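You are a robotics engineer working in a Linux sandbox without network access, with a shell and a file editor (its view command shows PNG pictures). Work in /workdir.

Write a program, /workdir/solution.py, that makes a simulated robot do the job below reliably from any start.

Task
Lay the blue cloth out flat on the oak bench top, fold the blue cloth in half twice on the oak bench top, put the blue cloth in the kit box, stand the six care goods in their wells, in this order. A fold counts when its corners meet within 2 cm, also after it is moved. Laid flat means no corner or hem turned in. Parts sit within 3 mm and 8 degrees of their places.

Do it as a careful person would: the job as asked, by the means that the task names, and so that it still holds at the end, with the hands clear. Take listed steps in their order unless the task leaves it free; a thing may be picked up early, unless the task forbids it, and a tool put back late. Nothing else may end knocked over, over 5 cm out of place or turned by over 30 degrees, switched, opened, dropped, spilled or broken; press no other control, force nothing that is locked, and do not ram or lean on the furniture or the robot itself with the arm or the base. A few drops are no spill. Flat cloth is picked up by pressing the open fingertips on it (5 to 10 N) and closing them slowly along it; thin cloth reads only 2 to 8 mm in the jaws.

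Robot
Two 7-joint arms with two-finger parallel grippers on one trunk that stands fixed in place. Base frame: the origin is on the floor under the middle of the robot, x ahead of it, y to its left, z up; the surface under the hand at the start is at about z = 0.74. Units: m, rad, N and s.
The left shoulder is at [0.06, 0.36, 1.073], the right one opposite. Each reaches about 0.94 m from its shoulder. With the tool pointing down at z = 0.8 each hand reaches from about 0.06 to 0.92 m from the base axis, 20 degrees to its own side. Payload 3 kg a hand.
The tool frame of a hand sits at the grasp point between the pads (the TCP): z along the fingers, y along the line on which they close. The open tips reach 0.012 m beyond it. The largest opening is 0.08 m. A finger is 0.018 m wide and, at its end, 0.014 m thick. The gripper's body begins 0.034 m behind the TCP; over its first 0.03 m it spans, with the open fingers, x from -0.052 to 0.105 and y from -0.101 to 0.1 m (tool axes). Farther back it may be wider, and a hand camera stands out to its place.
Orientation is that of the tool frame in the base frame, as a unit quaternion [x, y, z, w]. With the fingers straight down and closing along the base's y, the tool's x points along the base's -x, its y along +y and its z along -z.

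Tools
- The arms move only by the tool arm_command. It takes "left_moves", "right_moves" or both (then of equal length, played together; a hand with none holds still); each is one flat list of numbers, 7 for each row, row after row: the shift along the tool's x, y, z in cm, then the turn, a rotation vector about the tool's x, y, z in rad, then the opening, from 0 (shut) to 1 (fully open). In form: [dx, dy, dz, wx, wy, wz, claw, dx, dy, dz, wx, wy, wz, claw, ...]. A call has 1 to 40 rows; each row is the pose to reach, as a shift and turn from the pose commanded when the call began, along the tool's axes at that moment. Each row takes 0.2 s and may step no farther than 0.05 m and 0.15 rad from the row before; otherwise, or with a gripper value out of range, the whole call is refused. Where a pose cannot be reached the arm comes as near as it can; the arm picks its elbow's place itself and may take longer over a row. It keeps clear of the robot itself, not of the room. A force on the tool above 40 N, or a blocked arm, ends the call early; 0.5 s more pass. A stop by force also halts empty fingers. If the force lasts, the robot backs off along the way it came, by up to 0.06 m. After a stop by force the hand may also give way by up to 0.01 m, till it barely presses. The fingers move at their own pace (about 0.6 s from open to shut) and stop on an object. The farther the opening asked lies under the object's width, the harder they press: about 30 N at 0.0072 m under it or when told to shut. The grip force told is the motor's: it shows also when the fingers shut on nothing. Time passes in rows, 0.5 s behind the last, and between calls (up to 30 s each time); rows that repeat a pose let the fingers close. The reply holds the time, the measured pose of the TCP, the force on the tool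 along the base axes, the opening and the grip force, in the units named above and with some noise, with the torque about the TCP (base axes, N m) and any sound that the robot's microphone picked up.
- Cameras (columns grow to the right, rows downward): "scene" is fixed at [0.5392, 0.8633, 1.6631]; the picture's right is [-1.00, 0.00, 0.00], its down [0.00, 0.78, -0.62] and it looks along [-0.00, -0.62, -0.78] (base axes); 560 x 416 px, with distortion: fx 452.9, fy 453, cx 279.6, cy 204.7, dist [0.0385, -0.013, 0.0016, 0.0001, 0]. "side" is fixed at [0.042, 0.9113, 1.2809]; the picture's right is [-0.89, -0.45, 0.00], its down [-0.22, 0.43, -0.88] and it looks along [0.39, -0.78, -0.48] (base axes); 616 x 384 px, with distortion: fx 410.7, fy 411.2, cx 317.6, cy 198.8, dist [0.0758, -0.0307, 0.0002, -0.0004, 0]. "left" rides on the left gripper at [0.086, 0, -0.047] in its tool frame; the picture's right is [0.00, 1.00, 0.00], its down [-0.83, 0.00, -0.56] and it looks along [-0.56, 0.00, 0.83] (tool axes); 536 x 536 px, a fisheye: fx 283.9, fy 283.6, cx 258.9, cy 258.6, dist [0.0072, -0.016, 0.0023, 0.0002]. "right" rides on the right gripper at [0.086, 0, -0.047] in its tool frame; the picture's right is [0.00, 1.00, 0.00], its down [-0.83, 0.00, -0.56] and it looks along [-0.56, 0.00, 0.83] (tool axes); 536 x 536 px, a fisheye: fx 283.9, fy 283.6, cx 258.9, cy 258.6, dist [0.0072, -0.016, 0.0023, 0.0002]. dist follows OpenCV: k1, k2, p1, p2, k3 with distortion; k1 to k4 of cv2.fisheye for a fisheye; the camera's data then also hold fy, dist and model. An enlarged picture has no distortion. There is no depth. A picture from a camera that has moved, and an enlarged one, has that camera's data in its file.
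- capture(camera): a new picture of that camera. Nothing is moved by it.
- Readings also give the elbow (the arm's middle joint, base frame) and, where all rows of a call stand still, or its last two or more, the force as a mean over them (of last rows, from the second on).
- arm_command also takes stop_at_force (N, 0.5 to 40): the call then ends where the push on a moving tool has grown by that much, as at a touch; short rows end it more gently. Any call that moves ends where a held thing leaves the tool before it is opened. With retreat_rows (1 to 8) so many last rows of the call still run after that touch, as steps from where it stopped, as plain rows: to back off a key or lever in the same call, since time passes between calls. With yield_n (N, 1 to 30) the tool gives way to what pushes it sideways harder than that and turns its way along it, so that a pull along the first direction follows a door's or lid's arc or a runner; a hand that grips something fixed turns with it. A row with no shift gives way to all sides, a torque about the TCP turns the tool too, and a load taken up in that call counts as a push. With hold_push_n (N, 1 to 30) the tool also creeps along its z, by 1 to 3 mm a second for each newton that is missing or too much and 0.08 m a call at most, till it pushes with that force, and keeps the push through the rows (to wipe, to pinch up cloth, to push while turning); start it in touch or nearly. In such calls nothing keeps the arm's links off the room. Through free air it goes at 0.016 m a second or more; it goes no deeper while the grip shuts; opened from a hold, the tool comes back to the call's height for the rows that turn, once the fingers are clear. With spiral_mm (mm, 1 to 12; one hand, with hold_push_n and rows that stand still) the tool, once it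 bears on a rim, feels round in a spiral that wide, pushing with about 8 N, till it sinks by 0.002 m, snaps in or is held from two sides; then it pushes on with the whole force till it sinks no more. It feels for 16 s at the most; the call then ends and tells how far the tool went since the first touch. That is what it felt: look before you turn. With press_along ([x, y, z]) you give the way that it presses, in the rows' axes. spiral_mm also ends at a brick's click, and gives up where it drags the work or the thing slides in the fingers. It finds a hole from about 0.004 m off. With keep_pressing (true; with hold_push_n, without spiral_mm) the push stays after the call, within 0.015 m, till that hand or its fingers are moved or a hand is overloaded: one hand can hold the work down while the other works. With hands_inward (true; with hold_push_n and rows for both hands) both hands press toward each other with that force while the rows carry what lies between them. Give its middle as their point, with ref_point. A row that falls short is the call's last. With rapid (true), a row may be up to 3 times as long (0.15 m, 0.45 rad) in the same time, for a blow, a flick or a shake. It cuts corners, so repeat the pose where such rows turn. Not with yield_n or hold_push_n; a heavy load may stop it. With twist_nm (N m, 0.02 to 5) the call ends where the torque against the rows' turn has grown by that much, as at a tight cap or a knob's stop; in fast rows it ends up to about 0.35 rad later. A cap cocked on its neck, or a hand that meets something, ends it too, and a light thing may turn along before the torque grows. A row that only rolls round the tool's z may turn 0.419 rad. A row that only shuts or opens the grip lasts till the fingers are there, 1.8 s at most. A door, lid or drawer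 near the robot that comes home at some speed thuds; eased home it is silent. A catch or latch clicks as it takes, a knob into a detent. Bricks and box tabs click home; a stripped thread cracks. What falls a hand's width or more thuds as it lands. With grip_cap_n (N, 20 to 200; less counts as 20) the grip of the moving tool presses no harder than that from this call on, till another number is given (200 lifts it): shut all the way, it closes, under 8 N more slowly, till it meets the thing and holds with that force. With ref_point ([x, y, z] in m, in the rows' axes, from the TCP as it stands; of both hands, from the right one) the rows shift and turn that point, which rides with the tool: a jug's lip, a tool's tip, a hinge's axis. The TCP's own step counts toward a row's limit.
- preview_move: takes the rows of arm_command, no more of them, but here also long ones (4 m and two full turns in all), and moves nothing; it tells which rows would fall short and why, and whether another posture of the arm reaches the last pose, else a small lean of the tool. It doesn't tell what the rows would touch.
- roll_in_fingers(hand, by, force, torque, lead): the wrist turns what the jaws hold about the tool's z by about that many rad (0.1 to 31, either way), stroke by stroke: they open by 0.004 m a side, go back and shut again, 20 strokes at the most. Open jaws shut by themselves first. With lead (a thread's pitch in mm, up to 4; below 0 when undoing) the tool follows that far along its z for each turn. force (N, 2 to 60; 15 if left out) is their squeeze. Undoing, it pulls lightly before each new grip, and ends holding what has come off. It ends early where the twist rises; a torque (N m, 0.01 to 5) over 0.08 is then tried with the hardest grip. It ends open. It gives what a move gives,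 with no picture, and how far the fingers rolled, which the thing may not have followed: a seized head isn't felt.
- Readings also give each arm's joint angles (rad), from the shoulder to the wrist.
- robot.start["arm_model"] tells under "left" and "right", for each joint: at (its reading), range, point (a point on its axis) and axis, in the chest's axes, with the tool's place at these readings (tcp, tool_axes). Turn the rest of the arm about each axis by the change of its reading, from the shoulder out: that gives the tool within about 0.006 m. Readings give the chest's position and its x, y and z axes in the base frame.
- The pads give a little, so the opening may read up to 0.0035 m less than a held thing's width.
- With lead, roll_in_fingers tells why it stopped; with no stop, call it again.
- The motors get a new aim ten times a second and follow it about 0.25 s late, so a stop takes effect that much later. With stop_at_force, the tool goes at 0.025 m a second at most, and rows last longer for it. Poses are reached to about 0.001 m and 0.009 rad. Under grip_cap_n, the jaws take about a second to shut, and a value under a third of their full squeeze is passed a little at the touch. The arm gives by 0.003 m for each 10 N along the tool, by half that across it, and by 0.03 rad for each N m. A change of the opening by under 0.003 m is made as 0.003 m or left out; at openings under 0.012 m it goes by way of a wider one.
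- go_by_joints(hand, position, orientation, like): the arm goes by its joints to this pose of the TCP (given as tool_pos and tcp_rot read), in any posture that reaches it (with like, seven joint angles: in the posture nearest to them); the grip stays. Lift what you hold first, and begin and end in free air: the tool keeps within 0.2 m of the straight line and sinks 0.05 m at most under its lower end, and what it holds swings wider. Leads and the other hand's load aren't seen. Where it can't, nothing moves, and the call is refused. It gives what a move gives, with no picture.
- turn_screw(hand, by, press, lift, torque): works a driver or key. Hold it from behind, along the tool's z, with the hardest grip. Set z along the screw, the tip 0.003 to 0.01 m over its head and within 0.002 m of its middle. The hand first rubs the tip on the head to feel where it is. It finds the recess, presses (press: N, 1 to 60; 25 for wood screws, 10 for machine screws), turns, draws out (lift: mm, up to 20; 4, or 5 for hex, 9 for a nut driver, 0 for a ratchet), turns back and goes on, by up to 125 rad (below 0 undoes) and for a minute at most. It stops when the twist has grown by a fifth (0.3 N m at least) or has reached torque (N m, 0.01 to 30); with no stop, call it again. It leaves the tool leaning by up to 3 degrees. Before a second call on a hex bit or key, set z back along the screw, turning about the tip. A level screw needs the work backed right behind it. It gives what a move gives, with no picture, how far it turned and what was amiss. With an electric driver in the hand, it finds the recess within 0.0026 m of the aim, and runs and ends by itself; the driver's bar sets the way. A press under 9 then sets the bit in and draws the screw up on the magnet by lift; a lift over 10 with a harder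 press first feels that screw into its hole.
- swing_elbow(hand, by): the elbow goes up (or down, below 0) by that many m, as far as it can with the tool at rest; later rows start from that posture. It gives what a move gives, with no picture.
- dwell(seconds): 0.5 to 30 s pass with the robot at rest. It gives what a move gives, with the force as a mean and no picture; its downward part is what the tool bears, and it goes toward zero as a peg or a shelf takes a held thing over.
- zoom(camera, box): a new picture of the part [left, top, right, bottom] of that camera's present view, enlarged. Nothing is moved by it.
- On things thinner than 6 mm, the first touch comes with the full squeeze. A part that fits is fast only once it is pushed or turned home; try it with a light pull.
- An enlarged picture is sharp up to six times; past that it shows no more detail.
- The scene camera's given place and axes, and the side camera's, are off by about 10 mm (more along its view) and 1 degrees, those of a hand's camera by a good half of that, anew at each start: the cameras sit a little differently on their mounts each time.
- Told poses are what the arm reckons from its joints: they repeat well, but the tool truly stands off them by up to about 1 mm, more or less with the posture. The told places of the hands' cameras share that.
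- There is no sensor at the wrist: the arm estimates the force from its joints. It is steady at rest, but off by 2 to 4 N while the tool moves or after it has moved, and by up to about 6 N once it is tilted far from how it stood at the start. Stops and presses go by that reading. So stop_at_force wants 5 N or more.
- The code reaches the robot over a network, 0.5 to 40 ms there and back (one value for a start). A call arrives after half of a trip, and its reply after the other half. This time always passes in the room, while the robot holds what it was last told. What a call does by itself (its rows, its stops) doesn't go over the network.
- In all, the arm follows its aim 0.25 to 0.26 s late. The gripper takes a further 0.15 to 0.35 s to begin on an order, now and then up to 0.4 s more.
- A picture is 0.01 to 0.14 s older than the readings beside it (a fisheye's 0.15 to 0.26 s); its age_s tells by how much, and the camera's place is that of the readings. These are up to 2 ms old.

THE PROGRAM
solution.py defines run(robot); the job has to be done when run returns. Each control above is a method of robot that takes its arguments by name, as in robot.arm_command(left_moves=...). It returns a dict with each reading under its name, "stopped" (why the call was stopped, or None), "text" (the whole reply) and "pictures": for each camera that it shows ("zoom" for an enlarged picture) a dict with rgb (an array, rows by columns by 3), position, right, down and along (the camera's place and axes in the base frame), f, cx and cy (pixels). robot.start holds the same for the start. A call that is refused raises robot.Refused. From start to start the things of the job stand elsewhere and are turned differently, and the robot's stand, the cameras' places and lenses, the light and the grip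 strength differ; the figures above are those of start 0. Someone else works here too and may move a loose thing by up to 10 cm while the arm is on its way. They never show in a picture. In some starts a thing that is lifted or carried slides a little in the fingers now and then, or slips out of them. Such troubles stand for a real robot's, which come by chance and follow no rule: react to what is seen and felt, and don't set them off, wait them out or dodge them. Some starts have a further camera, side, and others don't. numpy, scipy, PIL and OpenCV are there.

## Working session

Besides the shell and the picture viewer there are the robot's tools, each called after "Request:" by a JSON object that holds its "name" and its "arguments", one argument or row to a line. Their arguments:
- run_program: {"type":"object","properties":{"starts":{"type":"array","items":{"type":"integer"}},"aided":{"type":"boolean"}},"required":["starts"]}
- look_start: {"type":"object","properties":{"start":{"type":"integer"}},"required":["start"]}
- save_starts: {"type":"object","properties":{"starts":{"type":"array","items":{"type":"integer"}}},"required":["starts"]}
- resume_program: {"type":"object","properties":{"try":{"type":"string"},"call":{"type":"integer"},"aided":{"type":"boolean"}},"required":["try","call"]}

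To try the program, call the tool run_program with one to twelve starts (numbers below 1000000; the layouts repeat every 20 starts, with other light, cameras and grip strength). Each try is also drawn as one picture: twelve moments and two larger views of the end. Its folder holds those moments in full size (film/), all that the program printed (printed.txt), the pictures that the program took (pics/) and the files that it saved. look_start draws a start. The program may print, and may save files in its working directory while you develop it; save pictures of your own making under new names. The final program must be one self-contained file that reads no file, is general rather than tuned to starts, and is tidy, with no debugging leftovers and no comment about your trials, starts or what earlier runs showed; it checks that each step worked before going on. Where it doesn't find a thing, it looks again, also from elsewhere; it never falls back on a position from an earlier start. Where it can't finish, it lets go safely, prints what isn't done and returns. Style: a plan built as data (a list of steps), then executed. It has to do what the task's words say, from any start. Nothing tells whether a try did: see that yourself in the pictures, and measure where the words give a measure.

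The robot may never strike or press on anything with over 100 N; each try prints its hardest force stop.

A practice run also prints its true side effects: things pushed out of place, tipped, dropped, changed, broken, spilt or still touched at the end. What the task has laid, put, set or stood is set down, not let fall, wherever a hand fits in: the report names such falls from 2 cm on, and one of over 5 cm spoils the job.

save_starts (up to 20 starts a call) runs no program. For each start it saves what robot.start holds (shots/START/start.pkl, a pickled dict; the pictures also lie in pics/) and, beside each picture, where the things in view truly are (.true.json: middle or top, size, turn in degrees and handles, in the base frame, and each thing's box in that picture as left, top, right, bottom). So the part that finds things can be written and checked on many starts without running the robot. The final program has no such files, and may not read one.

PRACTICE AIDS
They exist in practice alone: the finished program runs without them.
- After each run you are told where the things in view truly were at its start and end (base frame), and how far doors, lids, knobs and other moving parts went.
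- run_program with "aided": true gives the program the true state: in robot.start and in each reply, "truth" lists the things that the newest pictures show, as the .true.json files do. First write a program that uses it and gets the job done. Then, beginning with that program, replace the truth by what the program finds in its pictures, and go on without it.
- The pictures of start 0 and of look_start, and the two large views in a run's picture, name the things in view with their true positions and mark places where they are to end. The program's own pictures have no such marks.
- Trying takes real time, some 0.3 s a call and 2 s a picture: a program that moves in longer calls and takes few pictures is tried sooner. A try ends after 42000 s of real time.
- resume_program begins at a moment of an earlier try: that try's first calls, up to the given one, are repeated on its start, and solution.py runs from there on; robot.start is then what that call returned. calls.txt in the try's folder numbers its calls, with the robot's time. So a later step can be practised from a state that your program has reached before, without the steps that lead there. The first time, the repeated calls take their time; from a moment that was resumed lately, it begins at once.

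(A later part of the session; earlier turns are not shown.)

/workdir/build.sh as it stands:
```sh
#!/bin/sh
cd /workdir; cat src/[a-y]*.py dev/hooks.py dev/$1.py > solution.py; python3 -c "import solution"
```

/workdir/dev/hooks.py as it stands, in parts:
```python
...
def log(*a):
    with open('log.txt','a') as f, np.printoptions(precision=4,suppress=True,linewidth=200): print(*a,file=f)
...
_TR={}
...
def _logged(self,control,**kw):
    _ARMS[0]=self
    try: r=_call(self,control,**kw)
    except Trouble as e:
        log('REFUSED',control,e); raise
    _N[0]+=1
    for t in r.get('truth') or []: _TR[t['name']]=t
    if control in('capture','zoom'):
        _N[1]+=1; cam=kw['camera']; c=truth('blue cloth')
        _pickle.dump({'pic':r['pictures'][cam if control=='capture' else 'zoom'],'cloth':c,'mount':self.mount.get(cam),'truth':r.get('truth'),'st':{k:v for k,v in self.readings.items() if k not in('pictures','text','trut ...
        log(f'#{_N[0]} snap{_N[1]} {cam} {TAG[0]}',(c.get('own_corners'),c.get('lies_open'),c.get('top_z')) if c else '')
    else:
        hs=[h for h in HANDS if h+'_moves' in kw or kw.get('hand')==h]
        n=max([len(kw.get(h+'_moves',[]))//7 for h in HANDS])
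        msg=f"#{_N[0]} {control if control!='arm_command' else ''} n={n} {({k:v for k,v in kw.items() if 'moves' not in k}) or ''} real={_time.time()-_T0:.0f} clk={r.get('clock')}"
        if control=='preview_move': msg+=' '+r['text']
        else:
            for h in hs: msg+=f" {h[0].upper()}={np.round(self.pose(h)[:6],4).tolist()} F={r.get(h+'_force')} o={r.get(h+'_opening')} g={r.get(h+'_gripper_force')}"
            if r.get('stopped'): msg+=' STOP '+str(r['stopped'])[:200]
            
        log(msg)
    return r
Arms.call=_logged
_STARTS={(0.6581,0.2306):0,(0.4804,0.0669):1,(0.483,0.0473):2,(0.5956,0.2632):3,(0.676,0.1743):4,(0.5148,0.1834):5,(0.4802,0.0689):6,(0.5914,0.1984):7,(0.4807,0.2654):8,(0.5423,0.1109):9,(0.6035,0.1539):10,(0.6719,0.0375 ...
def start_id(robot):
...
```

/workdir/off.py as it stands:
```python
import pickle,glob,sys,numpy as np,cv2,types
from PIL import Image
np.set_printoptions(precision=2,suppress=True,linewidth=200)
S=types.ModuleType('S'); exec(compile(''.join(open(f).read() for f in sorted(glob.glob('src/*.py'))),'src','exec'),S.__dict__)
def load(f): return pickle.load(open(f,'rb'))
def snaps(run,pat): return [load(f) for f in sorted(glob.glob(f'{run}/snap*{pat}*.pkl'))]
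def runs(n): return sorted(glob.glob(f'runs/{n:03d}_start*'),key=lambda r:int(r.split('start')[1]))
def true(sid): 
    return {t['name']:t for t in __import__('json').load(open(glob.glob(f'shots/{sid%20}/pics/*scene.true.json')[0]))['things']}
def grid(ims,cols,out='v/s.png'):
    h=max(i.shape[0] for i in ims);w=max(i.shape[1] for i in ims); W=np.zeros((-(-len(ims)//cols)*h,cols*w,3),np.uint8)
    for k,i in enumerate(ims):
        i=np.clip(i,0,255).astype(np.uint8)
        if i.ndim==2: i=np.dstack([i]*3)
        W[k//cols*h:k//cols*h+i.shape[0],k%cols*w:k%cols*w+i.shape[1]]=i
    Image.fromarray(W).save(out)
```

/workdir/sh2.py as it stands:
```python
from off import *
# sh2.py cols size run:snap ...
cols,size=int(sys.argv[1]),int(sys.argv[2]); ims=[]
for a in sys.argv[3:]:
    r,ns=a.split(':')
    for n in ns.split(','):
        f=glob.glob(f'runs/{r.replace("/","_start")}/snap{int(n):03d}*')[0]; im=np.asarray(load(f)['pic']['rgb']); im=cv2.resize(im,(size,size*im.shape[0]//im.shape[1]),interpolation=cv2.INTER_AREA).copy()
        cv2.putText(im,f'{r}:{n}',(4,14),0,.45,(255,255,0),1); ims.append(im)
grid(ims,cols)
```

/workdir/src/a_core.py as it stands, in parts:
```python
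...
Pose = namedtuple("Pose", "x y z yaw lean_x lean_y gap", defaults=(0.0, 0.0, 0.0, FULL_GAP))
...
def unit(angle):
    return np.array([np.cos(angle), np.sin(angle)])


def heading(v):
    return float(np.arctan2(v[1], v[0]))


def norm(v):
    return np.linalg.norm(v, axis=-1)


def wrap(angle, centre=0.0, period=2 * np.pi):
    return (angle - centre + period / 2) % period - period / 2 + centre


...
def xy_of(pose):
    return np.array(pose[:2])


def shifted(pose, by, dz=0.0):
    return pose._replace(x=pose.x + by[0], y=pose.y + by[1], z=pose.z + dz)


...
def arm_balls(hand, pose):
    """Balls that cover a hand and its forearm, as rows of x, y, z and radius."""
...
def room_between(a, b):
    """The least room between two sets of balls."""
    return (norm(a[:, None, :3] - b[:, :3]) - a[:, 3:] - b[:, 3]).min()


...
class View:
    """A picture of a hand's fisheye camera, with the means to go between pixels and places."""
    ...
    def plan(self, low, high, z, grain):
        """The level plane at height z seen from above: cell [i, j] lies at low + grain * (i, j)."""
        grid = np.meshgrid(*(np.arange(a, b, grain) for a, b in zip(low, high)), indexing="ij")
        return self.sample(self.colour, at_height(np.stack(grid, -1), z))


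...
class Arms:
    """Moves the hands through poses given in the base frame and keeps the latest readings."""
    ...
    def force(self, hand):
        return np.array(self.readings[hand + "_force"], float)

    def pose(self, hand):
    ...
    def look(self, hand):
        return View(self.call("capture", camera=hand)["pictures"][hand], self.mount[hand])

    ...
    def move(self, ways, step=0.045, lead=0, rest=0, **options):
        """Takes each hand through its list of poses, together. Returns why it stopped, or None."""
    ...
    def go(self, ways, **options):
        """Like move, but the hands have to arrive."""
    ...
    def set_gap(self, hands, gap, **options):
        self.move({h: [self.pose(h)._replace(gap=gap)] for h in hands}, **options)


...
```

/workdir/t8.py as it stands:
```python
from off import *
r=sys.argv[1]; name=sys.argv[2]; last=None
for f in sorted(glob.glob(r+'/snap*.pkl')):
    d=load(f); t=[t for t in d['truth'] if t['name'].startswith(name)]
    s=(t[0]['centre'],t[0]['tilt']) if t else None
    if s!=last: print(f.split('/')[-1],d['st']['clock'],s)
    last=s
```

```bash
cd /workdir && for s in 3 11 7 12; do echo == $s; grep -B4 -m1 "TROUBLE \(the left\|stopped\)" runs/008_start$s/log.txt | grep -v "  pair" | cut -c1-330; done
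```

```text
== 3
SHAPE 2 area 0.393 sides [0.1801 0.3418] missing 0.1202 open 0.42 top 0.765 d01,12,23,30,02,13 [0.1526 0.2263 0.2434 0.2376 0.3331 0.0936]
R2 [array([ 0.6659,  0.2836,  0.758 , -1.9284, -0.    , -0.    ,  0.044 ]), array([ 0.5216,  0.1302,  0.758 ,  2.4824, -0.    ,  0.    ,  0.044 ])]
#70  n=17  real=706 clk=120.2 L=[0.6663, 0.2841, 0.9002, -1.9262, 0.0011, -0.0016] F=[0.1, 0.5, 0.5] o=0.044 g=0.1 R=[0.5195, 0.1083, 0.9048, 2.4329, 0.0056, -0.0021] F=[-0.4, -0.4, -1.9] o=0.044 g=0.1
TROUBLE the left hand fell short
== 11
R2 [array([ 0.4296, -0.0072,  0.758 ,  0.6876,  0.    ,  0.    ,  0.044 ]), array([ 0.6599, -0.0258,  0.758 ,  2.1917, -0.0873,  0.122 ,  0.044 ])]
#70  n=23  real=526 clk=111.1 L=[0.4772, -0.0021, 0.9763, -0.3845, 0.0012, 0.2161] F=[0.2, 0.1, 0.4] o=0.0435 g=0.1 R=[0.5677, -0.1748, 0.9354, 1.9151, -0.0528, 0.0641] F=[2.6, -0.3, 2.2] o=0.0442 g=0.1
TROUBLE the left hand fell short
== 7
pinched {'left': 0.0024, 'right': 0.0022}
#103 snap40 left op3 ([[0.624, 0.205, 0.787], [0.386, 0.214, 0.789], [0.384, -0.042, 0.741], [0.592, -0.005, 0.741]], 0.69, 0.789)
#104 snap41 right op3 ([[0.624, 0.205, 0.788], [0.386, 0.214, 0.789], [0.384, -0.042, 0.741], [0.592, -0.005, 0.741]], 0.69, 0.789)
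#105  n=15  real=773 clk=165.6 L=[0.4043, 0.1978, 0.7875, -0.7822, -0.0085, 0.0057] F=[1.2, 0.0, 0.4] o=0.0025 g=5.6 R=[0.6162, 0.1979, 0.7861, 0.7819, 0.1085, 0.1097] F=[-1.9, -0.1, -0.4] o=0.0022 g=38.8 STOP stopped in row 2 (right hand): the arm was blocked (forearm on the other arm); the commanded pose is now the measured on
TROUBLE stopped on the way: stopped in row 2 (right hand): the arm was blocked (forearm on the other arm); the commanded pose is now the measured one
== 12
R2 [array([ 0.6621,  0.1679,  0.758 , -2.1835, -0.    , -0.    ,  0.044 ]), array([0.6104, 0.038 , 0.758 , 1.2956, 0.    , 0.    , 0.044 ])]
#77  n=15  real=485 clk=112.4 L=[0.6615, 0.1677, 0.7578, -2.1857, -0.0045, -0.0001] F=[1.3, 0.7, 1.3] o=0.044 g=0.0 R=[0.6109, 0.0386, 0.7597, 1.2942, 0.0008, 0.0056] F=[-0.7, -1.0, -0.7] o=0.0434 g=0.1
#78  n=16 {'hold_push_n': 7} real=532 clk=116.9 L=[0.6606, 0.1634, 0.7526, -2.183, 0.0036, -0.0026] F=[2.4, 4.8, 6.4] o=0.0022 g=29.8 R=[0.6119, 0.04, 0.7543, 1.297, 0.0088, 0.0016] F=[-0.6, -1.0, 7.2] o=0.0 g=22.5
#79  n=2  real=541 clk=117.7 L=[0.6605, 0.1631, 0.7528, -2.183, 0.0009, -0.0018] F=[1.9, 1.9, 2.8] o=0.0022 g=30.2 R=[0.612, 0.04, 0.7546, 1.297, 0.0088, 0.0016] F=[-0.3, -1.4, 0.2] o=0.0 g=22.9 STOP stopped in row 2 (left hand): the arm was blocked (arm near the other arm); the commanded pose is now the measured one
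TROUBLE stopped on the way: stopped in row 2 (left hand): the arm was blocked (arm near the other arm); the commanded pose is now the measured one
```

```bash
cd /workdir && python3 sh2.py 4 400 008/8:16,17,18,20,21,24,30,39 && python3 t8.py runs/008_start8 "yellow wax stick" | tail -30
```

```text
snap001_survey_left.pkl 0.0 ([0.306, -0.005, 0.768], 0)
snap016_aside_right.pkl 49.0 ([0.507, -0.397, 0.887], 1)
snap017_aside_right.pkl 54.4 ([0.281, 0.065, 0.888], 1)
snap018_aside_right.pkl 55.6 ([0.31, 0.135, 0.868], 1)
snap019_aside_right.pkl 56.8 ([0.28, 0.065, 0.822], 1)
snap020_aside_right.pkl 60.6 ([0.28, 0.064, 0.887], 1)
snap021_aside_right.pkl 61.8 ([0.307, 0.134, 0.867], 1)
snap022_aside_right.pkl 63.2 ([0.278, 0.062, 0.822], 1)
snap023_aside_right.pkl 64.9 ([0.277, 0.062, 0.887], 1)
snap024_aside_right.pkl 66.1 ([0.297, 0.132, 0.867], 0)
snap025_aside_right.pkl 67.5 ([0.268, 0.06, 0.822], 1)
snap026_aside_right.pkl 69.3 ([0.268, 0.06, 0.887], 1)
snap027_aside_right.pkl 70.5 ([0.286, 0.129, 0.867], 0)
snap028_aside_right.pkl 72.0 ([0.258, 0.055, 0.822], 1)
snap029_see0_left.pkl 76.7 ([0.48, -0.267, 0.97], 0)
snap030_see0_right.pkl 76.7 ([0.481, -0.268, 0.97], 0)
snap031_see0_left.pkl 79.5 ([0.48, -0.269, 0.967], 0)
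snap034_see1_left.pkl 94.0 ([0.48, -0.269, 0.967], 1)
snap036_see2_left.pkl 102.1 ([0.48, -0.271, 0.957], 3)
snap037_see2_right.pkl 102.1 ([0.48, -0.27, 0.957], 3)
snap038_see3_left.pkl 109.7 ([0.573, 0.073, 0.751], 93)
snap040_op3_left.pkl 125.1 ([0.649, 0.085, 0.75], 90)
snap043_see4_left.pkl 142.8 ([0.876, 0.07, 0.75], 90)
```

View /workdir/v/s.png

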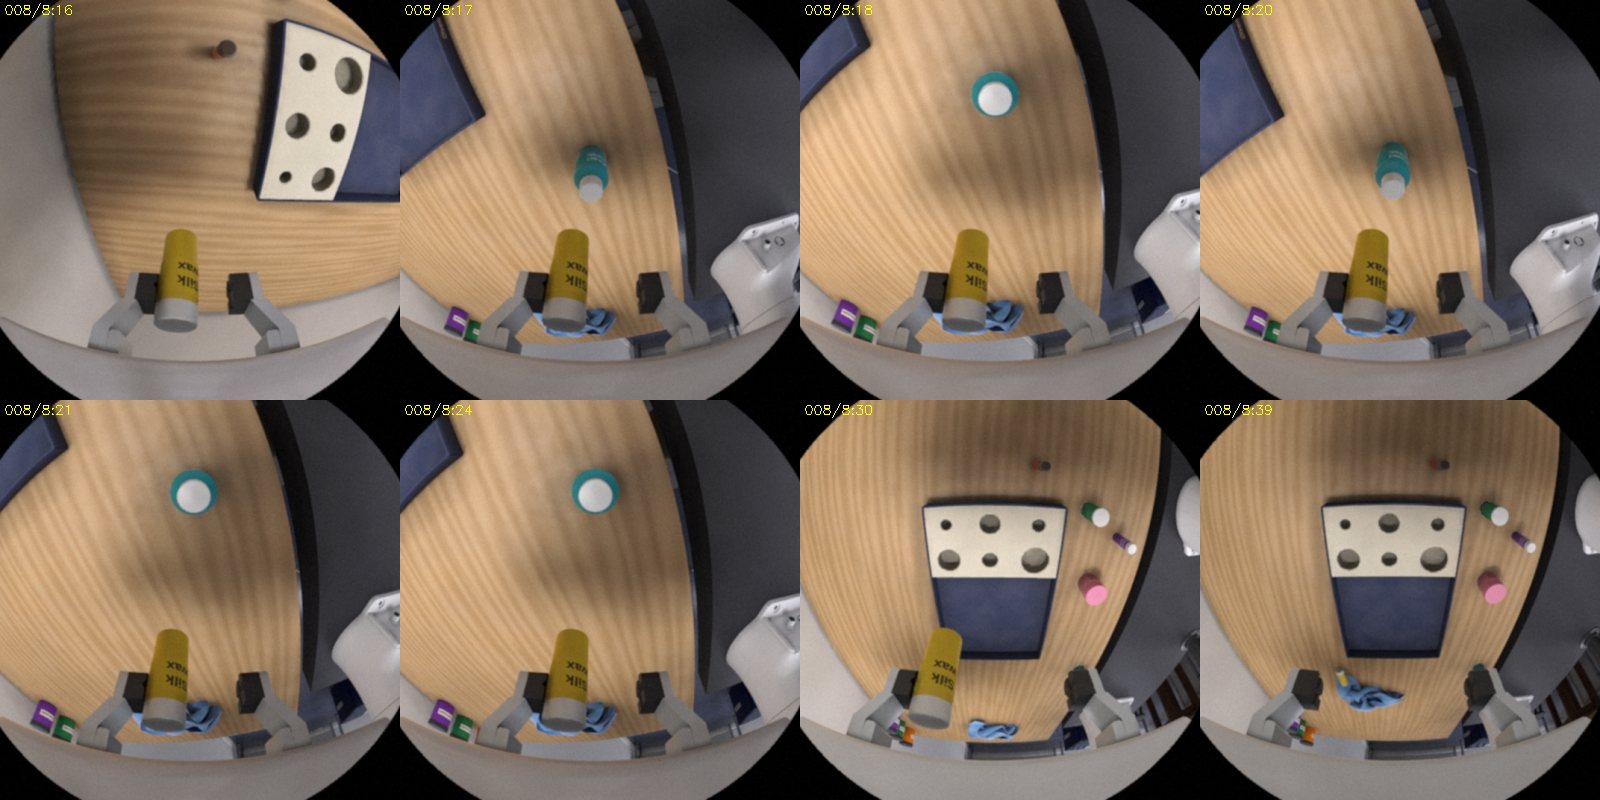

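```bash
cd /workdir && python3 t8.py runs/007_start2 "yellow wax stick" | head -20; grep -n -A22 "aim yellow" runs/007_start2/log.txt | cut -c1-200 | grep -v snap | head -30; for s in 007_start{12,16,4,6,7,8,9} 008_start2; do echo $s; grep -A6 "aim yellow" runs/$s/log.txt | grep "aim yellow\|g=[2-9][0-9]" | head -2 | cut -c1-190; done; python3 - <<'EOF'
from off import *
t=true(8)
for k in t:
    if any(w in k for w in('yellow','green','cloth','vial','brush')): print(t[k])
EOF
```

```text
snap001_survey_left.pkl 0.0 ([0.377, -0.058, 0.768], 0)
snap014_pink_right.pkl 52.5 ([0.5, -0.537, 0.768], 0)
snap035_yellow_right.pkl 152.8 ([0.59, -0.388, 0.888], 1)
snap036_yellow_right.pkl 154.6 ([0.507, -0.39, 0.888], 1)
snap037_red_right.pkl 167.6 ([0.517, -0.397, 1.023], 23)
snap038_red_right.pkl 170.0 ([0.357, -0.409, 0.888], 6)
snap039_red_right.pkl 171.9 ([0.429, -0.415, 0.869], 6)
snap040_red_right.pkl 174.2 ([0.354, -0.409, 0.888], 6)
snap041_red_right.pkl 176.2 ([0.429, -0.416, 0.868], 6)
snap042_red_right.pkl 178.5 ([0.354, -0.409, 0.888], 6)
snap043_red_right.pkl 180.5 ([0.428, -0.416, 0.868], 6)
snap044_red_right.pkl 182.1 ([0.353, -0.409, 0.888], 6)
snap045_red_right.pkl 183.4 ([0.429, -0.414, 0.868], 6)
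snap047_red_right.pkl 186.9 ([0.516, -0.395, 1.022], 23)
snap048_red_right.pkl 189.2 ([0.355, -0.408, 0.888], 6)
snap049_red_right.pkl 190.5 ([0.429, -0.413, 0.868], 6)
snap050_red_right.pkl 192.2 ([0.353, -0.41, 0.888], 6)
snap051_red_right.pkl 193.4 ([0.429, -0.416, 0.867], 6)
snap052_red_right.pkl 195.0 ([0.353, -0.41, 0.888], 5)
snap053_red_right.pkl 196.3 ([0.43, -0.415, 0.867], 6)
29:aim yellow wax stick aslant [-1.5 -1. ] hue [-6.   -4.25] true [-1.6678 -0.1754] Pose(x=np.float64(0.3794549395093819), y=np.float64(-0.06082597424548891), z=0.781, yaw=np.float64(0.838024416943890
30-#22  n=3  real=75 clk=33.9 R=[0.3783, -0.0577, 0.8201, 0.8342, 0.0012, 0.0071] F=[-2.0, 1.0, -0.5] o=0.036 g=0.1
31-#23  n=5  real=77 clk=35.5 R=[0.3786, -0.0575, 0.7814, 0.8342, -0.001, -0.0026] F=[-2.4, -0.9, 1.0] o=0.036 g=0.1
32-#24  n=1  real=79 clk=36.2 R=[0.3789, -0.0574, 0.7801, 0.8432, -0.001, -0.0026] F=[-2.5, -0.3, -0.1] o=0.036 g=0.0
33-#25  n=1  real=81 clk=37.3 R=[0.379, -0.0574, 0.7801, 0.8432, -0.001, -0.0026] F=[-2.5, -0.3, -0.2] o=0.0198 g=28.2
34-#26  n=4  real=84 clk=38.7 R=[0.3783, -0.0578, 0.9007, 0.8432, -0.001, -0.0026] F=[-0.7, -0.4, -0.3] o=0.0198 g=29.2
35-#27  n=13  real=93 clk=42.6 R=[0.5009, -0.5374, 0.8989, -0.2971, -0.004, 0.0006] F=[-1.0, -1.4, -0.8] o=0.0198 g=29.1
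36-#28  n=4  real=99 clk=44.7 R=[0.5024, -0.5389, 0.7958, -0.2971, 0.0006, 0.004] F=[-2.2, -1.4, 2.3] o=0.0198 g=28.7
37-#29  n=1  real=101 clk=45.5 R=[0.5014, -0.5382, 0.7967, -0.2971, 0.0026, 0.0037] F=[-1.2, -1.8, 0.4] o=0.0198 g=28.9
38-#30  n=9 {'stop_at_force': 6} real=106 clk=47.8 R=[0.5011, -0.5374, 0.7801, -0.3033, 0.0017, -0.0023] F=[0.3, -0.2, 1.3] o=0.0198 g=28.7 STOP stopped in row 9 (right hand): the force on the tool ch
39-#31  n=1  real=111 clk=49.2 R=[0.5011, -0.5374, 0.7801, -0.3033, 0.0017, -0.0023] F=[0.3, -0.3, 1.4] o=0.0288 g=0.1
40-#32  n=4  real=113 clk=50.6 R=[0.5011, -0.5377, 0.9004, -0.3033, 0.0037, -0.0026] F=[-1.2, -1.6, 0.1] o=0.0288 g=0.0
41-#33  n=7  real=116 clk=52.5 R=[0.5225, -0.3652, 1.0332, 0.0, -0.4026, -0.004] F=[-2.4, -0.6, -0.8] o=0.0799 g=0.0
43-missing []
44-#35  n=10  real=122 clk=55.2 R=[0.2887, -0.1974, 0.9001, 0.6975, -0.1518, -0.1277] F=[-0.5, -1.3, 0.8] o=0.054 g=0.0
46-#37  n=3  real=126 clk=56.5 R=[0.3565, -0.1575, 0.8795, 0.7084, -0.1519, -0.1267] F=[-2.5, -0.1, 1.8] o=0.054 g=0.0
48-aim pink polish jar aslant [-1.5  -0.75] hue [1.5 1.5] true [-1.6821  0.2551] Pose(x=np.float64(0.28833158277602894), y=np.float64(-0.19817354883244345), z=0.781, yaw=np.float64(0.7019621301620209)
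49-#39  n=3  real=130 clk=57.9 R=[0.2999, -0.2052, 0.8068, 0.6975, -0.1525, -0.1258] F=[-2.0, -0.6, 1.0] o=0.054 g=0.0
50-#40  n=4  real=132 clk=59.2 R=[0.301, -0.2053, 0.7809, 0.7058, -0.1494, -0.1276] F=[-0.1, -0.1, 0.8] o=0.054 g=0.1
51-#41  n=1  real=133 clk=60.0 R=[0.3009, -0.2054, 0.781, 0.7001, -0.1567, -0.1319] F=[-1.4, -0.2, 0.9] o=0.054 g=0.0
--
146:aim yellow wax stick aslant [-5.75  2.75] hue [-5.75  2.75] true [-1.0738  1.3435] Pose(x=np.float64(0.4989490666113275), y=np.float64(-0.5308052703221724), z=0.781, yaw=np.float64(-0.285696649265
147-#103  n=5  real=350 clk=143.0 R=[0.5006, -0.5381, 0.8996, -0.2951, 0.0026, 0.0037] F=[-0.9, -0.4, 1.0] o=0.036 g=0.0
149-#105  n=3  real=353 clk=144.3 R=[0.5814, -0.5643, 0.8804, -0.301, -0.0014, 0.0043] F=[-1.7, -1.3, 1.0] o=0.036 g=0.0
151:aim yellow wax stick aslant [-2.  0.] hue [-6.75  1.75] true [-1.5824  1.1242] Pose(x=np.float64(0.5010737768515372), y=np.float64(-0.538343452320206), z=0.781, yaw=np.float64(-0.29884336399382033
152-#107  n=3  real=357 clk=145.5 R=[0.5017, -0.538, 0.8205, -0.3033, 0.0011, -0.0062] F=[-0.2, -0.9, 1.1] o=0.036 g=0.0
153-#108  n=5  real=360 clk=147.0 R=[0.5023, -0.538, 0.7804, -0.2951, -0.0014, 0.0043] F=[-1.4, -0.6, 0.4] o=0.036 g=0.1
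154-#109  n=1  real=361 clk=147.8 R=[0.5012, -0.5391, 0.7805, -0.3033, -0.0006, -0.004] F=[-0.6, 0.1, 1.2] o=0.036 g=0.0
155-#110  n=1  real=364 clk=148.9 R=[0.5012, -0.5379, 0.7806, -0.3033, -0.0006, -0.004] F=[-0.8, 0.5, 1.4] o=0.0194 g=29.0
156-#111  n=4  real=369 clk=150.2 R=[0.501, -0.539, 0.9004, -0.3033, -0.0026, -0.0037] F=[-1.2, 0.3, 0.3] o=0.0194 g=29.7
007_start12
aim yellow wax stick aslant [ 0.  -0.5] hue [-6.   1.5] true [0.5273 0.3547] Pose(x=np.float64(0.5217627982398072), y=np.float64(-0.22005949679012893), z=0.781, yaw=np.float64(-0.22034271121
#119  n=1  real=490 clk=180.7 R=[0.5175, -0.2194, 0.7818, -0.2224, 0.0004, 0.004] F=[-0.3, -0.4, 0.4] o=0.0198 g=29.8
007_start16
aim yellow wax stick aslant [1.75 1.  ] hue [-6.25  1.  ] true [ 1.0652 -0.598 ] Pose(x=np.float64(0.33110901967287865), y=np.float64(-0.3687103346729189), z=0.781, yaw=np.float64(0.05328067
#116  n=1  real=337 clk=145.5 R=[0.3287, -0.3675, 0.781, 0.0502, -0.2001, -0.011] F=[-0.9, -0.3, 0.0] o=0.0199 g=20.9
007_start4
aim yellow wax stick aslant [1.5  2.25] hue [-3.5 -2. ] true [1.7462 3.6181] Pose(x=np.float64(0.481629962240774), y=np.float64(-0.3117616122455826), z=0.781, yaw=np.float64(0.79931215864553
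#136  n=1  real=539 clk=218.3 R=[0.4786, -0.316, 0.7811, 0.7922, -0.0018, -0.0008] F=[-2.8, -0.1, -0.1] o=0.02 g=45.0
007_start6
aim yellow wax stick aslant [0.   0.75] hue [-6.   -2.25] true [-0.6739  1.0143] Pose(x=np.float64(0.36882886307621204), y=np.float64(-0.23342741958534105), z=0.781, yaw=np.float64(0.4743643
#124  n=1  real=438 clk=161.6 R=[0.3645, -0.2324, 0.7808, 0.4783, 0.001, 0.0044] F=[-1.7, -1.4, 0.6] o=0.0199 g=29.8
007_start7
007_start8
aim yellow wax stick aslant [-0.5   2.75] hue [ 0.75 -3.25] true [0.0801 1.119 ] Pose(x=np.float64(0.30384667844470087), y=np.float64(-0.004407740665893281), z=0.781, yaw=np.float64(1.855097
#25  n=1  real=85 clk=36.4 R=[0.3065, -0.0055, 0.7814, 1.8546, -0.0016, 0.0012] F=[-0.7, 0.6, -0.2] o=0.0198 g=43.7
007_start9
aim yellow wax stick aslant [0.5 0.5] hue [-5.25 -1.75] true [ 0.2364 -1.5695] Pose(x=np.float64(0.41807670810633824), y=np.float64(-0.21894352762928015), z=0.781, yaw=np.float64(0.460659197
#128  n=1  real=464 clk=181.5 R=[0.4104, -0.2234, 0.7813, 0.4584, -0.0866, -0.0428] F=[0.2, -0.8, -0.9] o=0.0199 g=32.7
008_start2
aim yellow wax stick aslant [-0.25 -0.25] hue [-5.5 -3.5] true [-0.1441  0.4565] [0.842 0.    0.   ] free 0.049000000000000044 score 0.6471102833747864
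#29  n=1  real=116 clk=40.3 R=[0.3772, -0.0587, 0.7811, 0.8468, -0.0018, -0.0008] F=[-1.1, -0.2, 1.0] o=0.0198 g=28.9
{'name': 'blue cloth', 'centre': [0.451, 0.435, 0.758], 'corners': [[0.536, 0.503, 0.765], [0.446, 0.542, 0.741], [0.35, 0.435, 0.745], [0.509, 0.341, 0.752]], 'top_z': 0.79, 'own_corners': [[0.351, 0.44, 0.751], [0.434, 0.422, 0.741], [0.473, 0.364, 0.755], [0.446, 0.542, 0.741]], 'lies_open': 0.29, 'box': [188, 237, 273, 311]}
{'name': 'yellow wax stick', 'centre': [0.306, -0.005, 0.768], 'size': [0.02, 0.02, 0.056], 'yaw': -146.0, 'tilt': 0, 'foot_top_z': [0.74, 0.796], 'box': [310, 151, 317, 169]}
{'name': 'red dusting brush', 'centre': [0.396, -0.369, 0.768], 'size': [0.014, 0.014, 0.057], 'yaw': 3.0, 'tilt': 0, 'foot_top_z': [0.74, 0.797], 'box': [299, 90, 303, 105]}
{'name': 'green silk reel', 'centre': [0.315, -0.313, 0.763], 'size': [0.025, 0.025, 0.046], 'yaw': 177.0, 'tilt': 0, 'foot_top_z': [0.74, 0.786], 'box': [317, 101, 325, 116]}
{'name': 'purple pearl vial', 'centre': [0.255, -0.276, 0.765], 'size': [0.016, 0.016, 0.05], 'yaw': 146.0, 'tilt': 0, 'foot_top_z': [0.74, 0.79], 'box': [334, 108, 340, 123]}
```

```bash
cd /workdir && python3 t12.py 4 008/13:see3,see_f1 008/16:see3,see_f1 008/2:see2,see_f1 && python3 - <<'EOF'
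from off import *
import re
for r in runs(8):
    L=open(r+'/log.txt').read().split('\n')
    for i,l in enumerate(L):
        if l.startswith('R2'):
            a=[S.Pose(*map(float,m.split(','))) for m in re.findall(r'\[([^\[\]]*)\]\)',l)]
            res='ok'
            for m in L[i+1:]:
                if m.startswith('SHAPE'): break
                if m.startswith('TROUBLE'): res=m[8:90]; break
            A,B=S.arm_balls('left',a[0]),S.arm_balls('right',a[1])
            d=S.xy_of(a[0])-S.xy_of(a[1]); rm=S.room_between(A,B)
            if rm<.06 or res!='ok' or abs(S.wrap(S.heading(d)-np.pi/2))>1: print(r[9:],f'dist {S.norm(d):.3f} turn {S.wrap(S.heading(d)-np.pi/2):.2f} room {rm:.3f} hands {S.room_between(A[:12],B[:12]):.3f} yaws {a[0].yaw:.2f} {a[1].yaw:.2f}',res)
EOF
```

```text
start0 dist 0.132 turn 0.03 room 0.030 hands 0.030 yaws -1.54 2.19 ok
start0 dist 0.229 turn -1.38 room 0.026 hands 0.073 yaws -2.19 -0.46 ok
start0 dist 0.225 turn -0.02 room 0.041 hands 0.041 yaws -2.41 2.41 ok
start1 dist 0.125 turn -0.45 room 0.029 hands 0.029 yaws -2.43 0.53 ok
start1 dist 0.217 turn -0.08 room 0.032 hands 0.032 yaws -2.45 2.41 ok
start1 dist 0.220 turn 0.04 room 0.073 hands 0.073 yaws -0.91 1.23 the cloth is not in the fingers
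start2 dist 0.128 turn -0.39 room 0.034 hands 0.034 yaws -1.74 0.93 ok
start2 dist 0.222 turn -1.24 room 0.037 hands 0.051 yaws -2.05 -0.47 ok
start3 dist 0.116 turn -0.78 room 0.026 hands 0.026 yaws -1.70 1.03 ok
start3 dist 0.261 turn -1.05 room 0.052 hands 0.052 yaws 0.21 1.91 ok
start3 dist 0.211 turn -0.75 room 0.045 hands 0.048 yaws -1.93 2.48 the left hand fell short
start3 dist 0.209 turn -0.76 room 0.045 hands 0.048 yaws -1.97 2.47 the left hand fell short
start3 dist 0.211 turn -0.75 room 0.046 hands 0.050 yaws -1.97 2.50 the left hand fell short
start4 dist 0.165 turn 0.12 room 0.026 hands 0.026 yaws -2.01 0.82 ok
start4 dist 0.191 turn -1.36 room 0.038 hands 0.038 yaws -0.40 0.83 the cloth is not in the fingers
start4 dist 0.184 turn -1.29 room 0.043 hands 0.047 yaws -0.51 0.54 ok
start4 dist 0.208 turn 0.00 room 0.035 hands 0.035 yaws -2.11 2.58 ok
start5 dist 0.181 turn -0.46 room 0.056 hands 0.071 yaws -2.04 0.99 ok
start5 dist 0.229 turn 0.00 room 0.049 hands 0.049 yaws -0.89 0.61 ok
start7 dist 0.148 turn 0.12 room 0.048 hands 0.048 yaws -1.66 1.59 ok
start7 dist 0.231 turn 1.38 room 0.030 hands 0.059 yaws 0.57 2.27 ok
start7 dist 0.223 turn -0.05 room 0.045 hands 0.045 yaws -0.83 0.77 ok
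start7 dist 0.234 turn 1.60 room 0.037 hands 0.049 yaws -0.76 0.80 stopped on the way: stopped in row 2 (right hand): the arm was blocked (forearm on
start8 dist 0.142 turn 0.34 room 0.032 hands 0.032 yaws -1.09 1.96 the right hand fell short
start8 dist 0.134 turn 0.27 room 0.030 hands 0.030 yaws -1.02 1.52 stopped on the way: stopped in row 15 (right hand): the force on the tool passed i
start8 dist 0.117 turn 0.26 room 0.026 hands 0.026 yaws -1.05 1.66 ok
start8 dist 0.217 turn -1.12 room 0.032 hands 0.064 yaws -2.11 -0.21 ok
start11 dist 0.189 turn 0.50 room 0.050 hands 0.050 yaws -1.45 1.24 ok
start11 dist 0.231 turn 1.49 room 0.031 hands 0.055 yaws 0.69 2.19 the left hand fell short
start11 dist 0.231 turn 1.50 room 0.029 hands 0.054 yaws 0.70 2.18 ok
start11 dist 0.220 turn -0.02 room 0.035 hands 0.035 yaws -0.69 0.76 ok
start12 dist 0.144 turn -0.42 room 0.034 hands 0.034 yaws -2.15 1.30 the cloth is not in the fingers
start12 dist 0.140 turn -0.38 room 0.030 hands 0.030 yaws -2.18 1.30 stopped on the way: stopped in row 2 (left hand): the arm was blocked (arm near th
start12 dist 0.147 turn -0.44 room 0.036 hands 0.037 yaws -2.15 1.28 ok
start13 dist 0.182 turn -0.51 room 0.025 hands 0.025 yaws -1.99 -0.18 ok
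start16 dist 0.156 turn -0.39 room 0.029 hands 0.029 yaws -1.59 0.86 ok
start16 dist 0.229 turn -1.56 room 0.045 hands 0.064 yaws -0.67 0.77 ok
```

View /workdir/v/s.png

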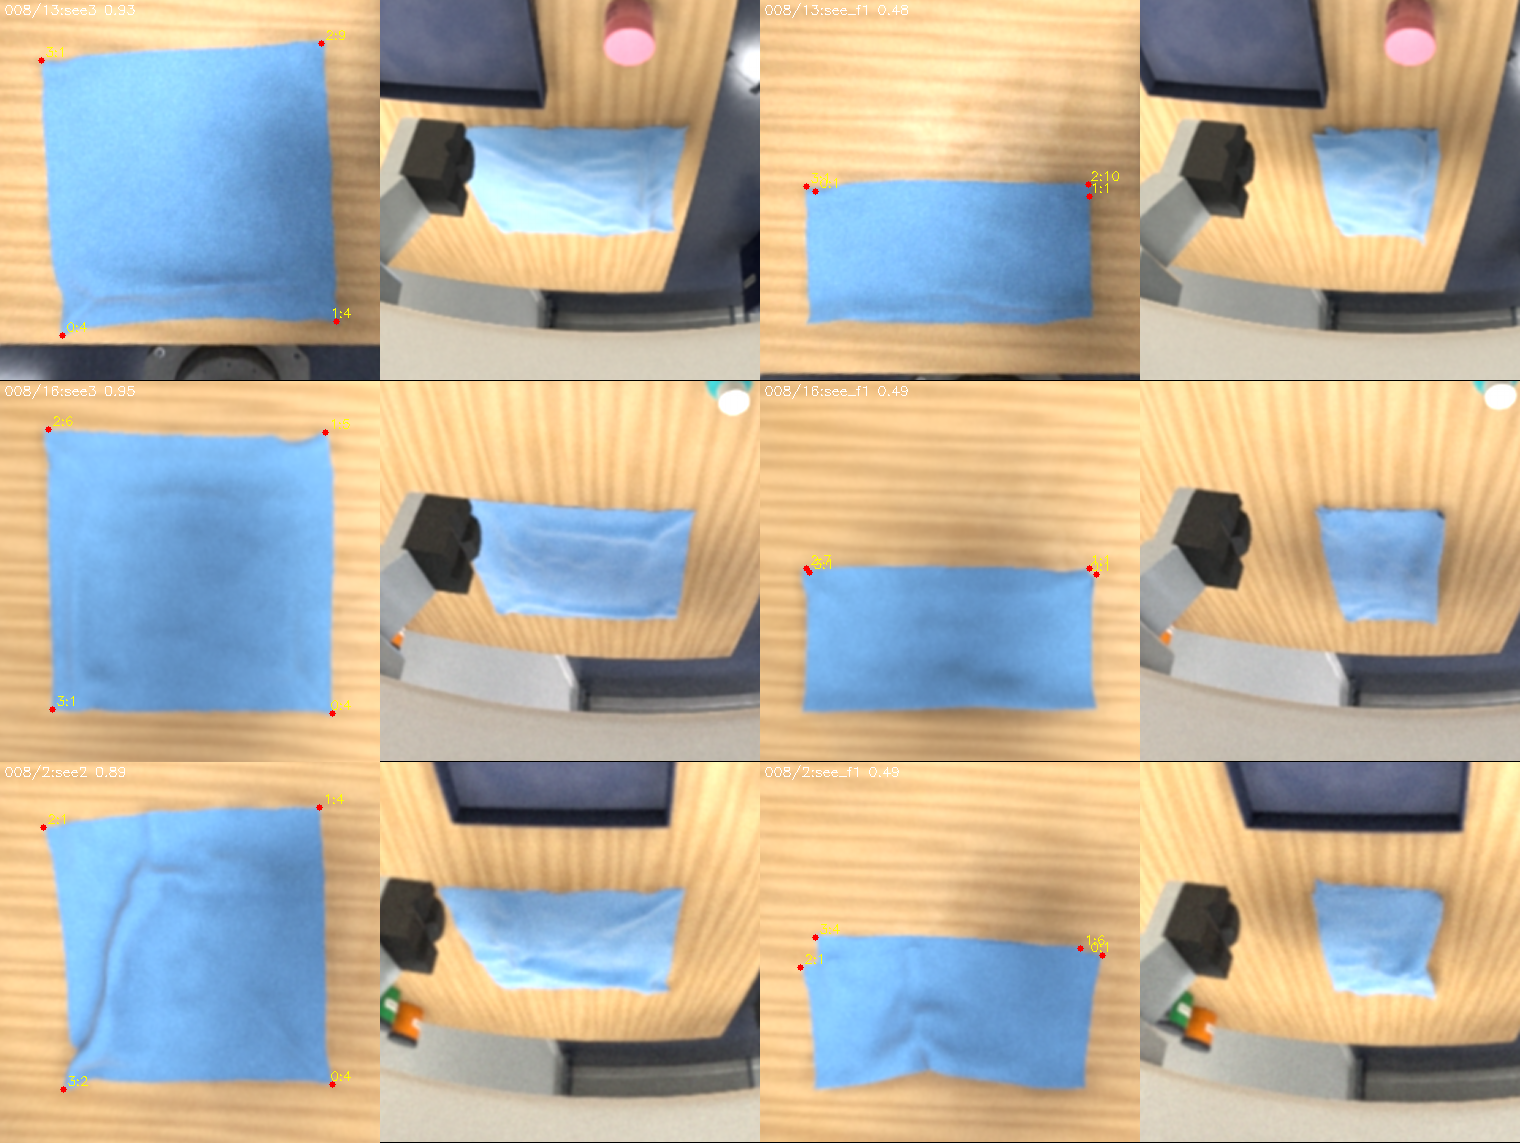

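```bash
cd /workdir && ls runs/008_start3 | grep -v snap; sed -n '69,73p' runs/008_start3/calls.txt | cut -c1-900; python3 - <<'EOF'
from off import *
ims=[]
for r,tags in (('1','0 1 2 3'),('3','0 1 2'),('11','0 1'),('4','0 1 2 3 4'),('0','1 2'),('8','3 4'),('5','1 2')):
    L=open(f'runs/008_start{r}/log.txt').read().split('\n')
    import re
    for k in tags.split():
        d=load(sorted(glob.glob(f'runs/008_start{r}/snap*_see{k}_left.pkl'))[-1]); v=S.View(d['pic'],d['mount'])
        c=np.array(d['cloth']['own_corners']); m=np.array(d['cloth']['corners'])[:,:2].mean(0)
        p=np.ascontiguousarray(np.clip(v.plan(m-.2,m+.2,.742,.00133)[::-1,::-1]*1.25,0,255).astype(np.uint8))
        U=lambda q:(int(300-(q[1]-m[1]+.2)*750),int(300-(q[0]-m[0]+.2)*750))
        for j,q in enumerate(c): cv2.circle(p,U(q),3,(255,0,0),-1); cv2.putText(p,f'{j}',(U(q)[0]+4,U(q)[1]-4),0,.45,(120,0,0),1)
        i=[i for i,l in enumerate(L) if l.startswith(f'SHAPE {k} ')][0]
        for l in L[i+1:]:
            if l.startswith('SHAPE'): break
            if l.startswith('R2'):
                for mm in re.findall(r'\[([^\[\]]*)\]\)',l):
                    a=S.Pose(*map(float,mm.split(','))); w=S.unit(a.yaw+np.pi/2)*.022
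                    cv2.line(p,U(S.xy_of(a)+w),U(S.xy_of(a)-w),(0,0,0),2)
        cv2.putText(p,f'{r}:{k} {d["cloth"]["lies_open"]}',(4,14),0,.45,(0,0,0),1); ims.append(p)
grid(ims,5)
EOF
```

```text
calls.txt
film
film.png
log.txt
pics
printed.txt
solution.py
69 116.5 s capture
70 120.2 s arm_command
71 123.2 s arm_command
72 123.2 s capture
73 123.4 s capture
```

View /workdir/v/s.png

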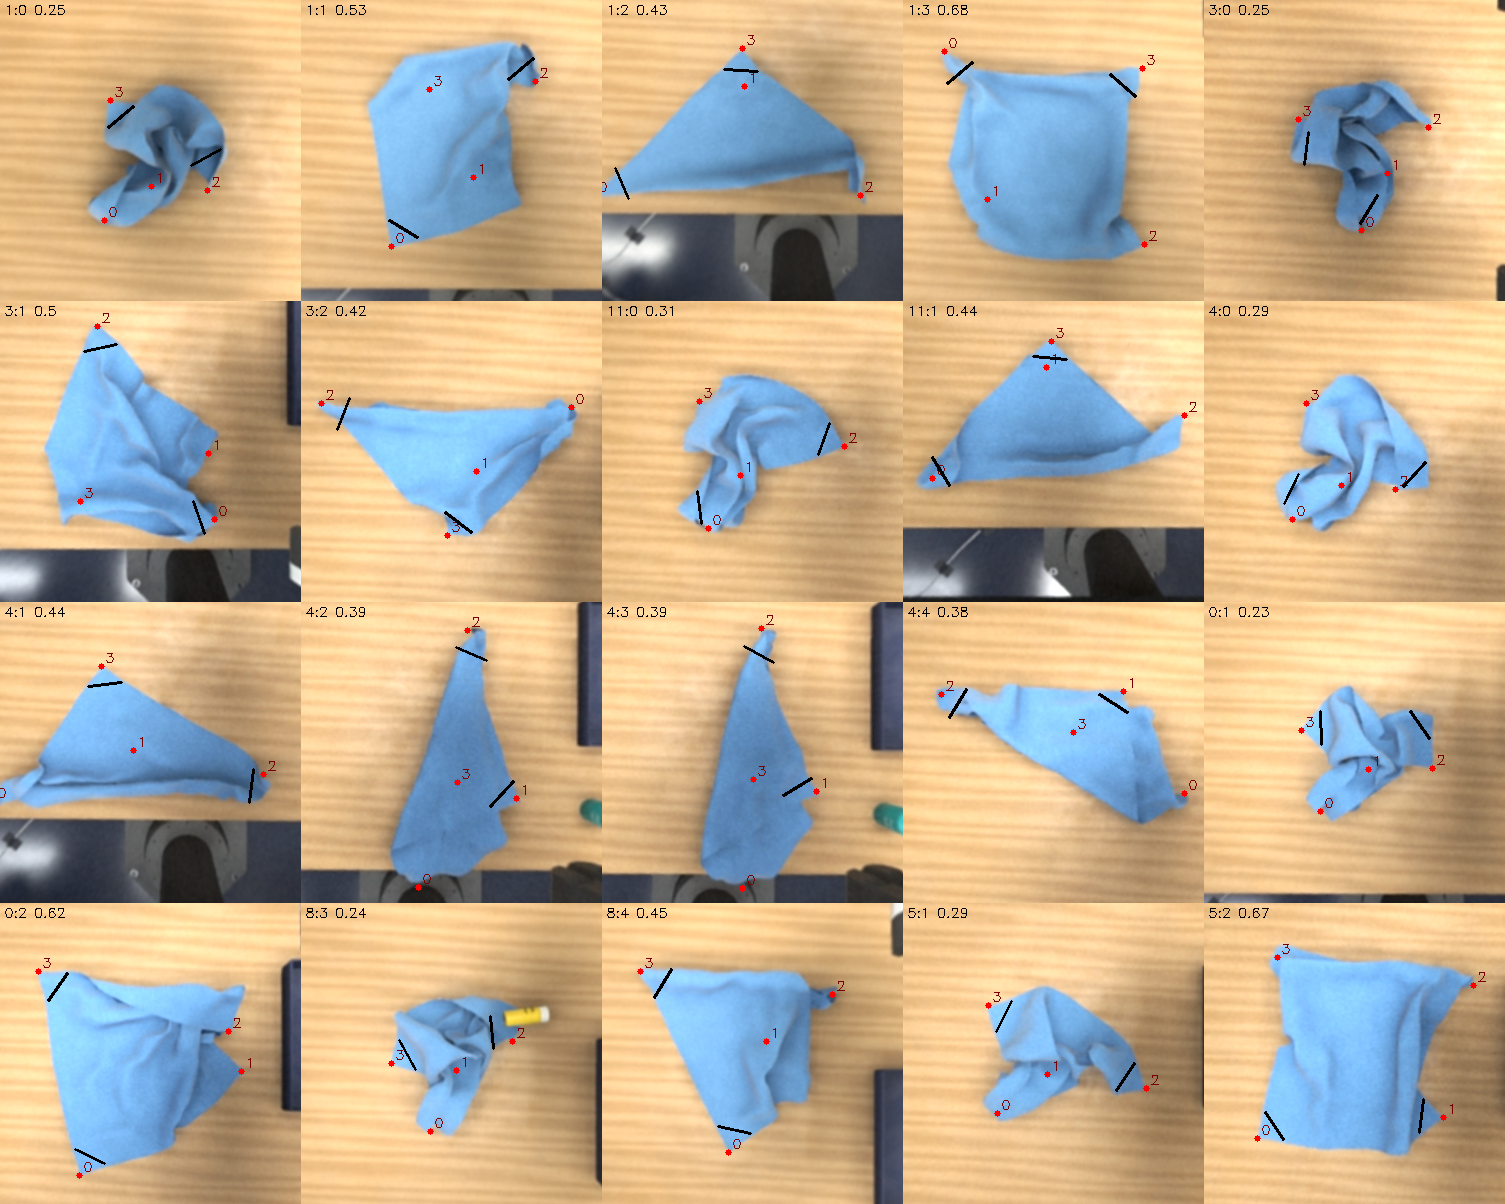

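```bash
cd /workdir && python3 - <<'EOF'
s=open('dev/hooks.py').read()
s=s.replace("""            if r.get('stopped'): msg+=' STOP '+str(r['stopped'])[:200]
            
""","""            if r.get('stopped'): msg+=' STOP '+str(r['stopped'])[:200]
            extra=[l for l in r['text'].split('\\n') if any(w in l for w in('short','reach','sound','heard','limit','left the')) and not r.get('stopped')]
            if extra: msg+='\\nTEXT '+' | '.join(extra)[:400]
""")
open('dev/hooks.py','w').write(s)
EOF
cat > dev/e8.py <<'EOF'
def run(robot):
    a=Arms(robot); Y='yellow wax stick'; R='right'; TAG[0]='stuck'
    a.asked_gap[R]=0.0
    def where(tag):
        a.look(R); t=_TR[Y]; p=a.pose(R); log('WHERE',tag,np.array(t['centre'])-p[:3],t['tilt'],t['yaw'],a.force(R)); return t
    def touch():
        a.go({R:[a.pose(R)._replace(z=.79)]},step=.02,rest=1); a.move({R:[a.pose(R)._replace(z=.779)]},step=.0025,rest=1,stop_at_force=6)
    def free(tag):
        a.go({R:[a.pose(R)._replace(z=.792)]},step=.01,rest=1); t=where(tag)
        if t['centre'][2]<.772: log('FREED',tag); return True
        touch()
    print(a.readings['text'])
    where('begin'); touch(); a.set_gap([R],.036)
    if free('open'): return
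    p=a.pose(R); c=np.array(_TR[Y]['centre'][:2])
    a.move({R:[p._replace(yaw=p.yaw+.3),p._replace(yaw=p.yaw-.3),p]},lead=4,hold_push_n=12)
    if free('roll'): return
    a.move({R:[a.pose(R)]},rest=10,hold_push_n=30)
    if free('press30'): return
    for ax,nm in((unit(p.yaw),'x'),(unit(p.yaw+np.pi/2),'y')):
        p=a.pose(R)
        a.move({R:[shifted(p,ax*.006),shifted(p,-ax*.006),p]},step=.002,lead=6,hold_push_n=25)
        if free('rub'+nm): return
    for ax,nm in((unit(p.yaw),'x'),(unit(p.yaw+np.pi/2),'y')):
        p=a.pose(R)
        ws=[shifted(p,-ax*.041*k)._replace(lean_x=ax[0]*k,lean_y=ax[1]*k) for k in(.06,.12,.06,0,-.06,-.12,-.06,0)]
        a.move({R:ws},lead=6,hold_push_n=25)
        if free('rock'+nm): return
EOF
./build.sh e8 && sed -n '34,38p' runs/008_start8/calls.txt
```

```text
34 49.0 s arm_command
35 49.0 s capture
36 50.2 s arm_command
37 50.9 s arm_command
38 54.4 s arm_command
```

Request:
{"name": "resume_program", "arguments": {
  "try": "008_start8",
  "call": 36,
  "aided": true
}}

```text
start 8: the program ran to its end; ended at 70 s after 16 calls; force stops 0; side effects: kit tube is still touched; picture: runs/009_start8/film.png
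truly, at the start (base frame, m): blue cloth middle [0.451, 0.435, 0.758], its own corners [[0.351, 0.44, 0.751], [0.434, 0.422, 0.741], [0.473, 0.364, 0.755], [0.446, 0.542, 0.741]], 29% lying open; oak bench top top [0.54, 0.06, 0.74], turned -90.0 degrees; kit box top [0.45, -0.118, 0.744], turned -90.0 degrees; teal wash bottle middle [0.269, 0.069, 0.775], turned 47.0 degrees; yellow wax stick middle [0.306, -0.005, 0.768], turned -146.0 degrees; pink polish jar middle [0.29, -0.191, 0.761], turned 88.0 degrees; red dusting brush middle [0.396, -0.369, 0.768], turned 3.0 degrees; green silk reel middle [0.315, -0.313, 0.763], turned 177.0 degrees; purple pearl vial middle [0.255, -0.276, 0.765], turned 146.0 degrees; navy kit box middle [0.45, -0.17, 0.753], turned -90.0 degrees
truly, at the end (base frame, m): blue cloth middle [0.451, 0.435, 0.758], its own corners [[0.351, 0.44, 0.751], [0.434, 0.422, 0.741], [0.473, 0.364, 0.755], [0.446, 0.542, 0.741]], 29% lying open; oak bench top top [0.54, 0.06, 0.74], turned -90.0 degrees; kit box top [0.45, -0.118, 0.744], turned -90.0 degrees; teal wash bottle middle [0.269, 0.069, 0.775], turned 47.0 degrees; yellow wax stick middle [0.509, -0.398, 0.768], turned 143.0 degrees; pink polish jar middle [0.29, -0.191, 0.761], turned 88.0 degrees; red dusting brush middle [0.396, -0.369, 0.768], turned 3.0 degrees; green silk reel middle [0.315, -0.313, 0.763], turned 177.0 degrees; purple pearl vial middle [0.255, -0.276, 0.765], turned 146.0 degrees; navy kit box middle [0.45, -0.17, 0.753], turned -90.0 degrees
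clock: 50.2
left_tool_pos: [0.4197, 0.3997, 1.0496]
left_tcp_rot: [0.0, 1.0, 0.001, -0.001]
left_force: [0.1, 0.6, 2.2]
left_mean force: [0.08, 0.57, 2.17]
left_ft_torque: [0.03, 0.08, -0.13]
left_opening: 0.08
left_gripper_force: 0.0
left_joint angles: [-0.541, -0.606, 0.412, 2.665, 0.264, 1.059, -0.328]
left_elbow: [-0.024, 0.2709, 1.376]
right_tool_pos: [0.5087, -0.3887, 0.9]
right_tcp_rot: [-0.011, 1.0, -0.001, 0.002]
right_force: [-1.7, 0.3, -1.3]
right_mean force: [-1.58, 0.32, -1.2]
right_ft_torque: [0.04, -0.13, 0.07]
right_opening: 0.0198
right_gripper_force: 43.7
right_joint angles: [-0.051, 0.012, -0.014, 2.567, -0.003, 0.559, -0.084]
right_elbow: [0.1461, -0.365, 1.388]
right joints allow a turn about the tool's z of: [2.094, -3.491]
chest position: [0.0001, -0.0001, 1.0729]
chest axes: [[1.0, 0.0, 0.0], [0.0, 1.0, 0.0], [0.0, 0.0, 1.0]]
```

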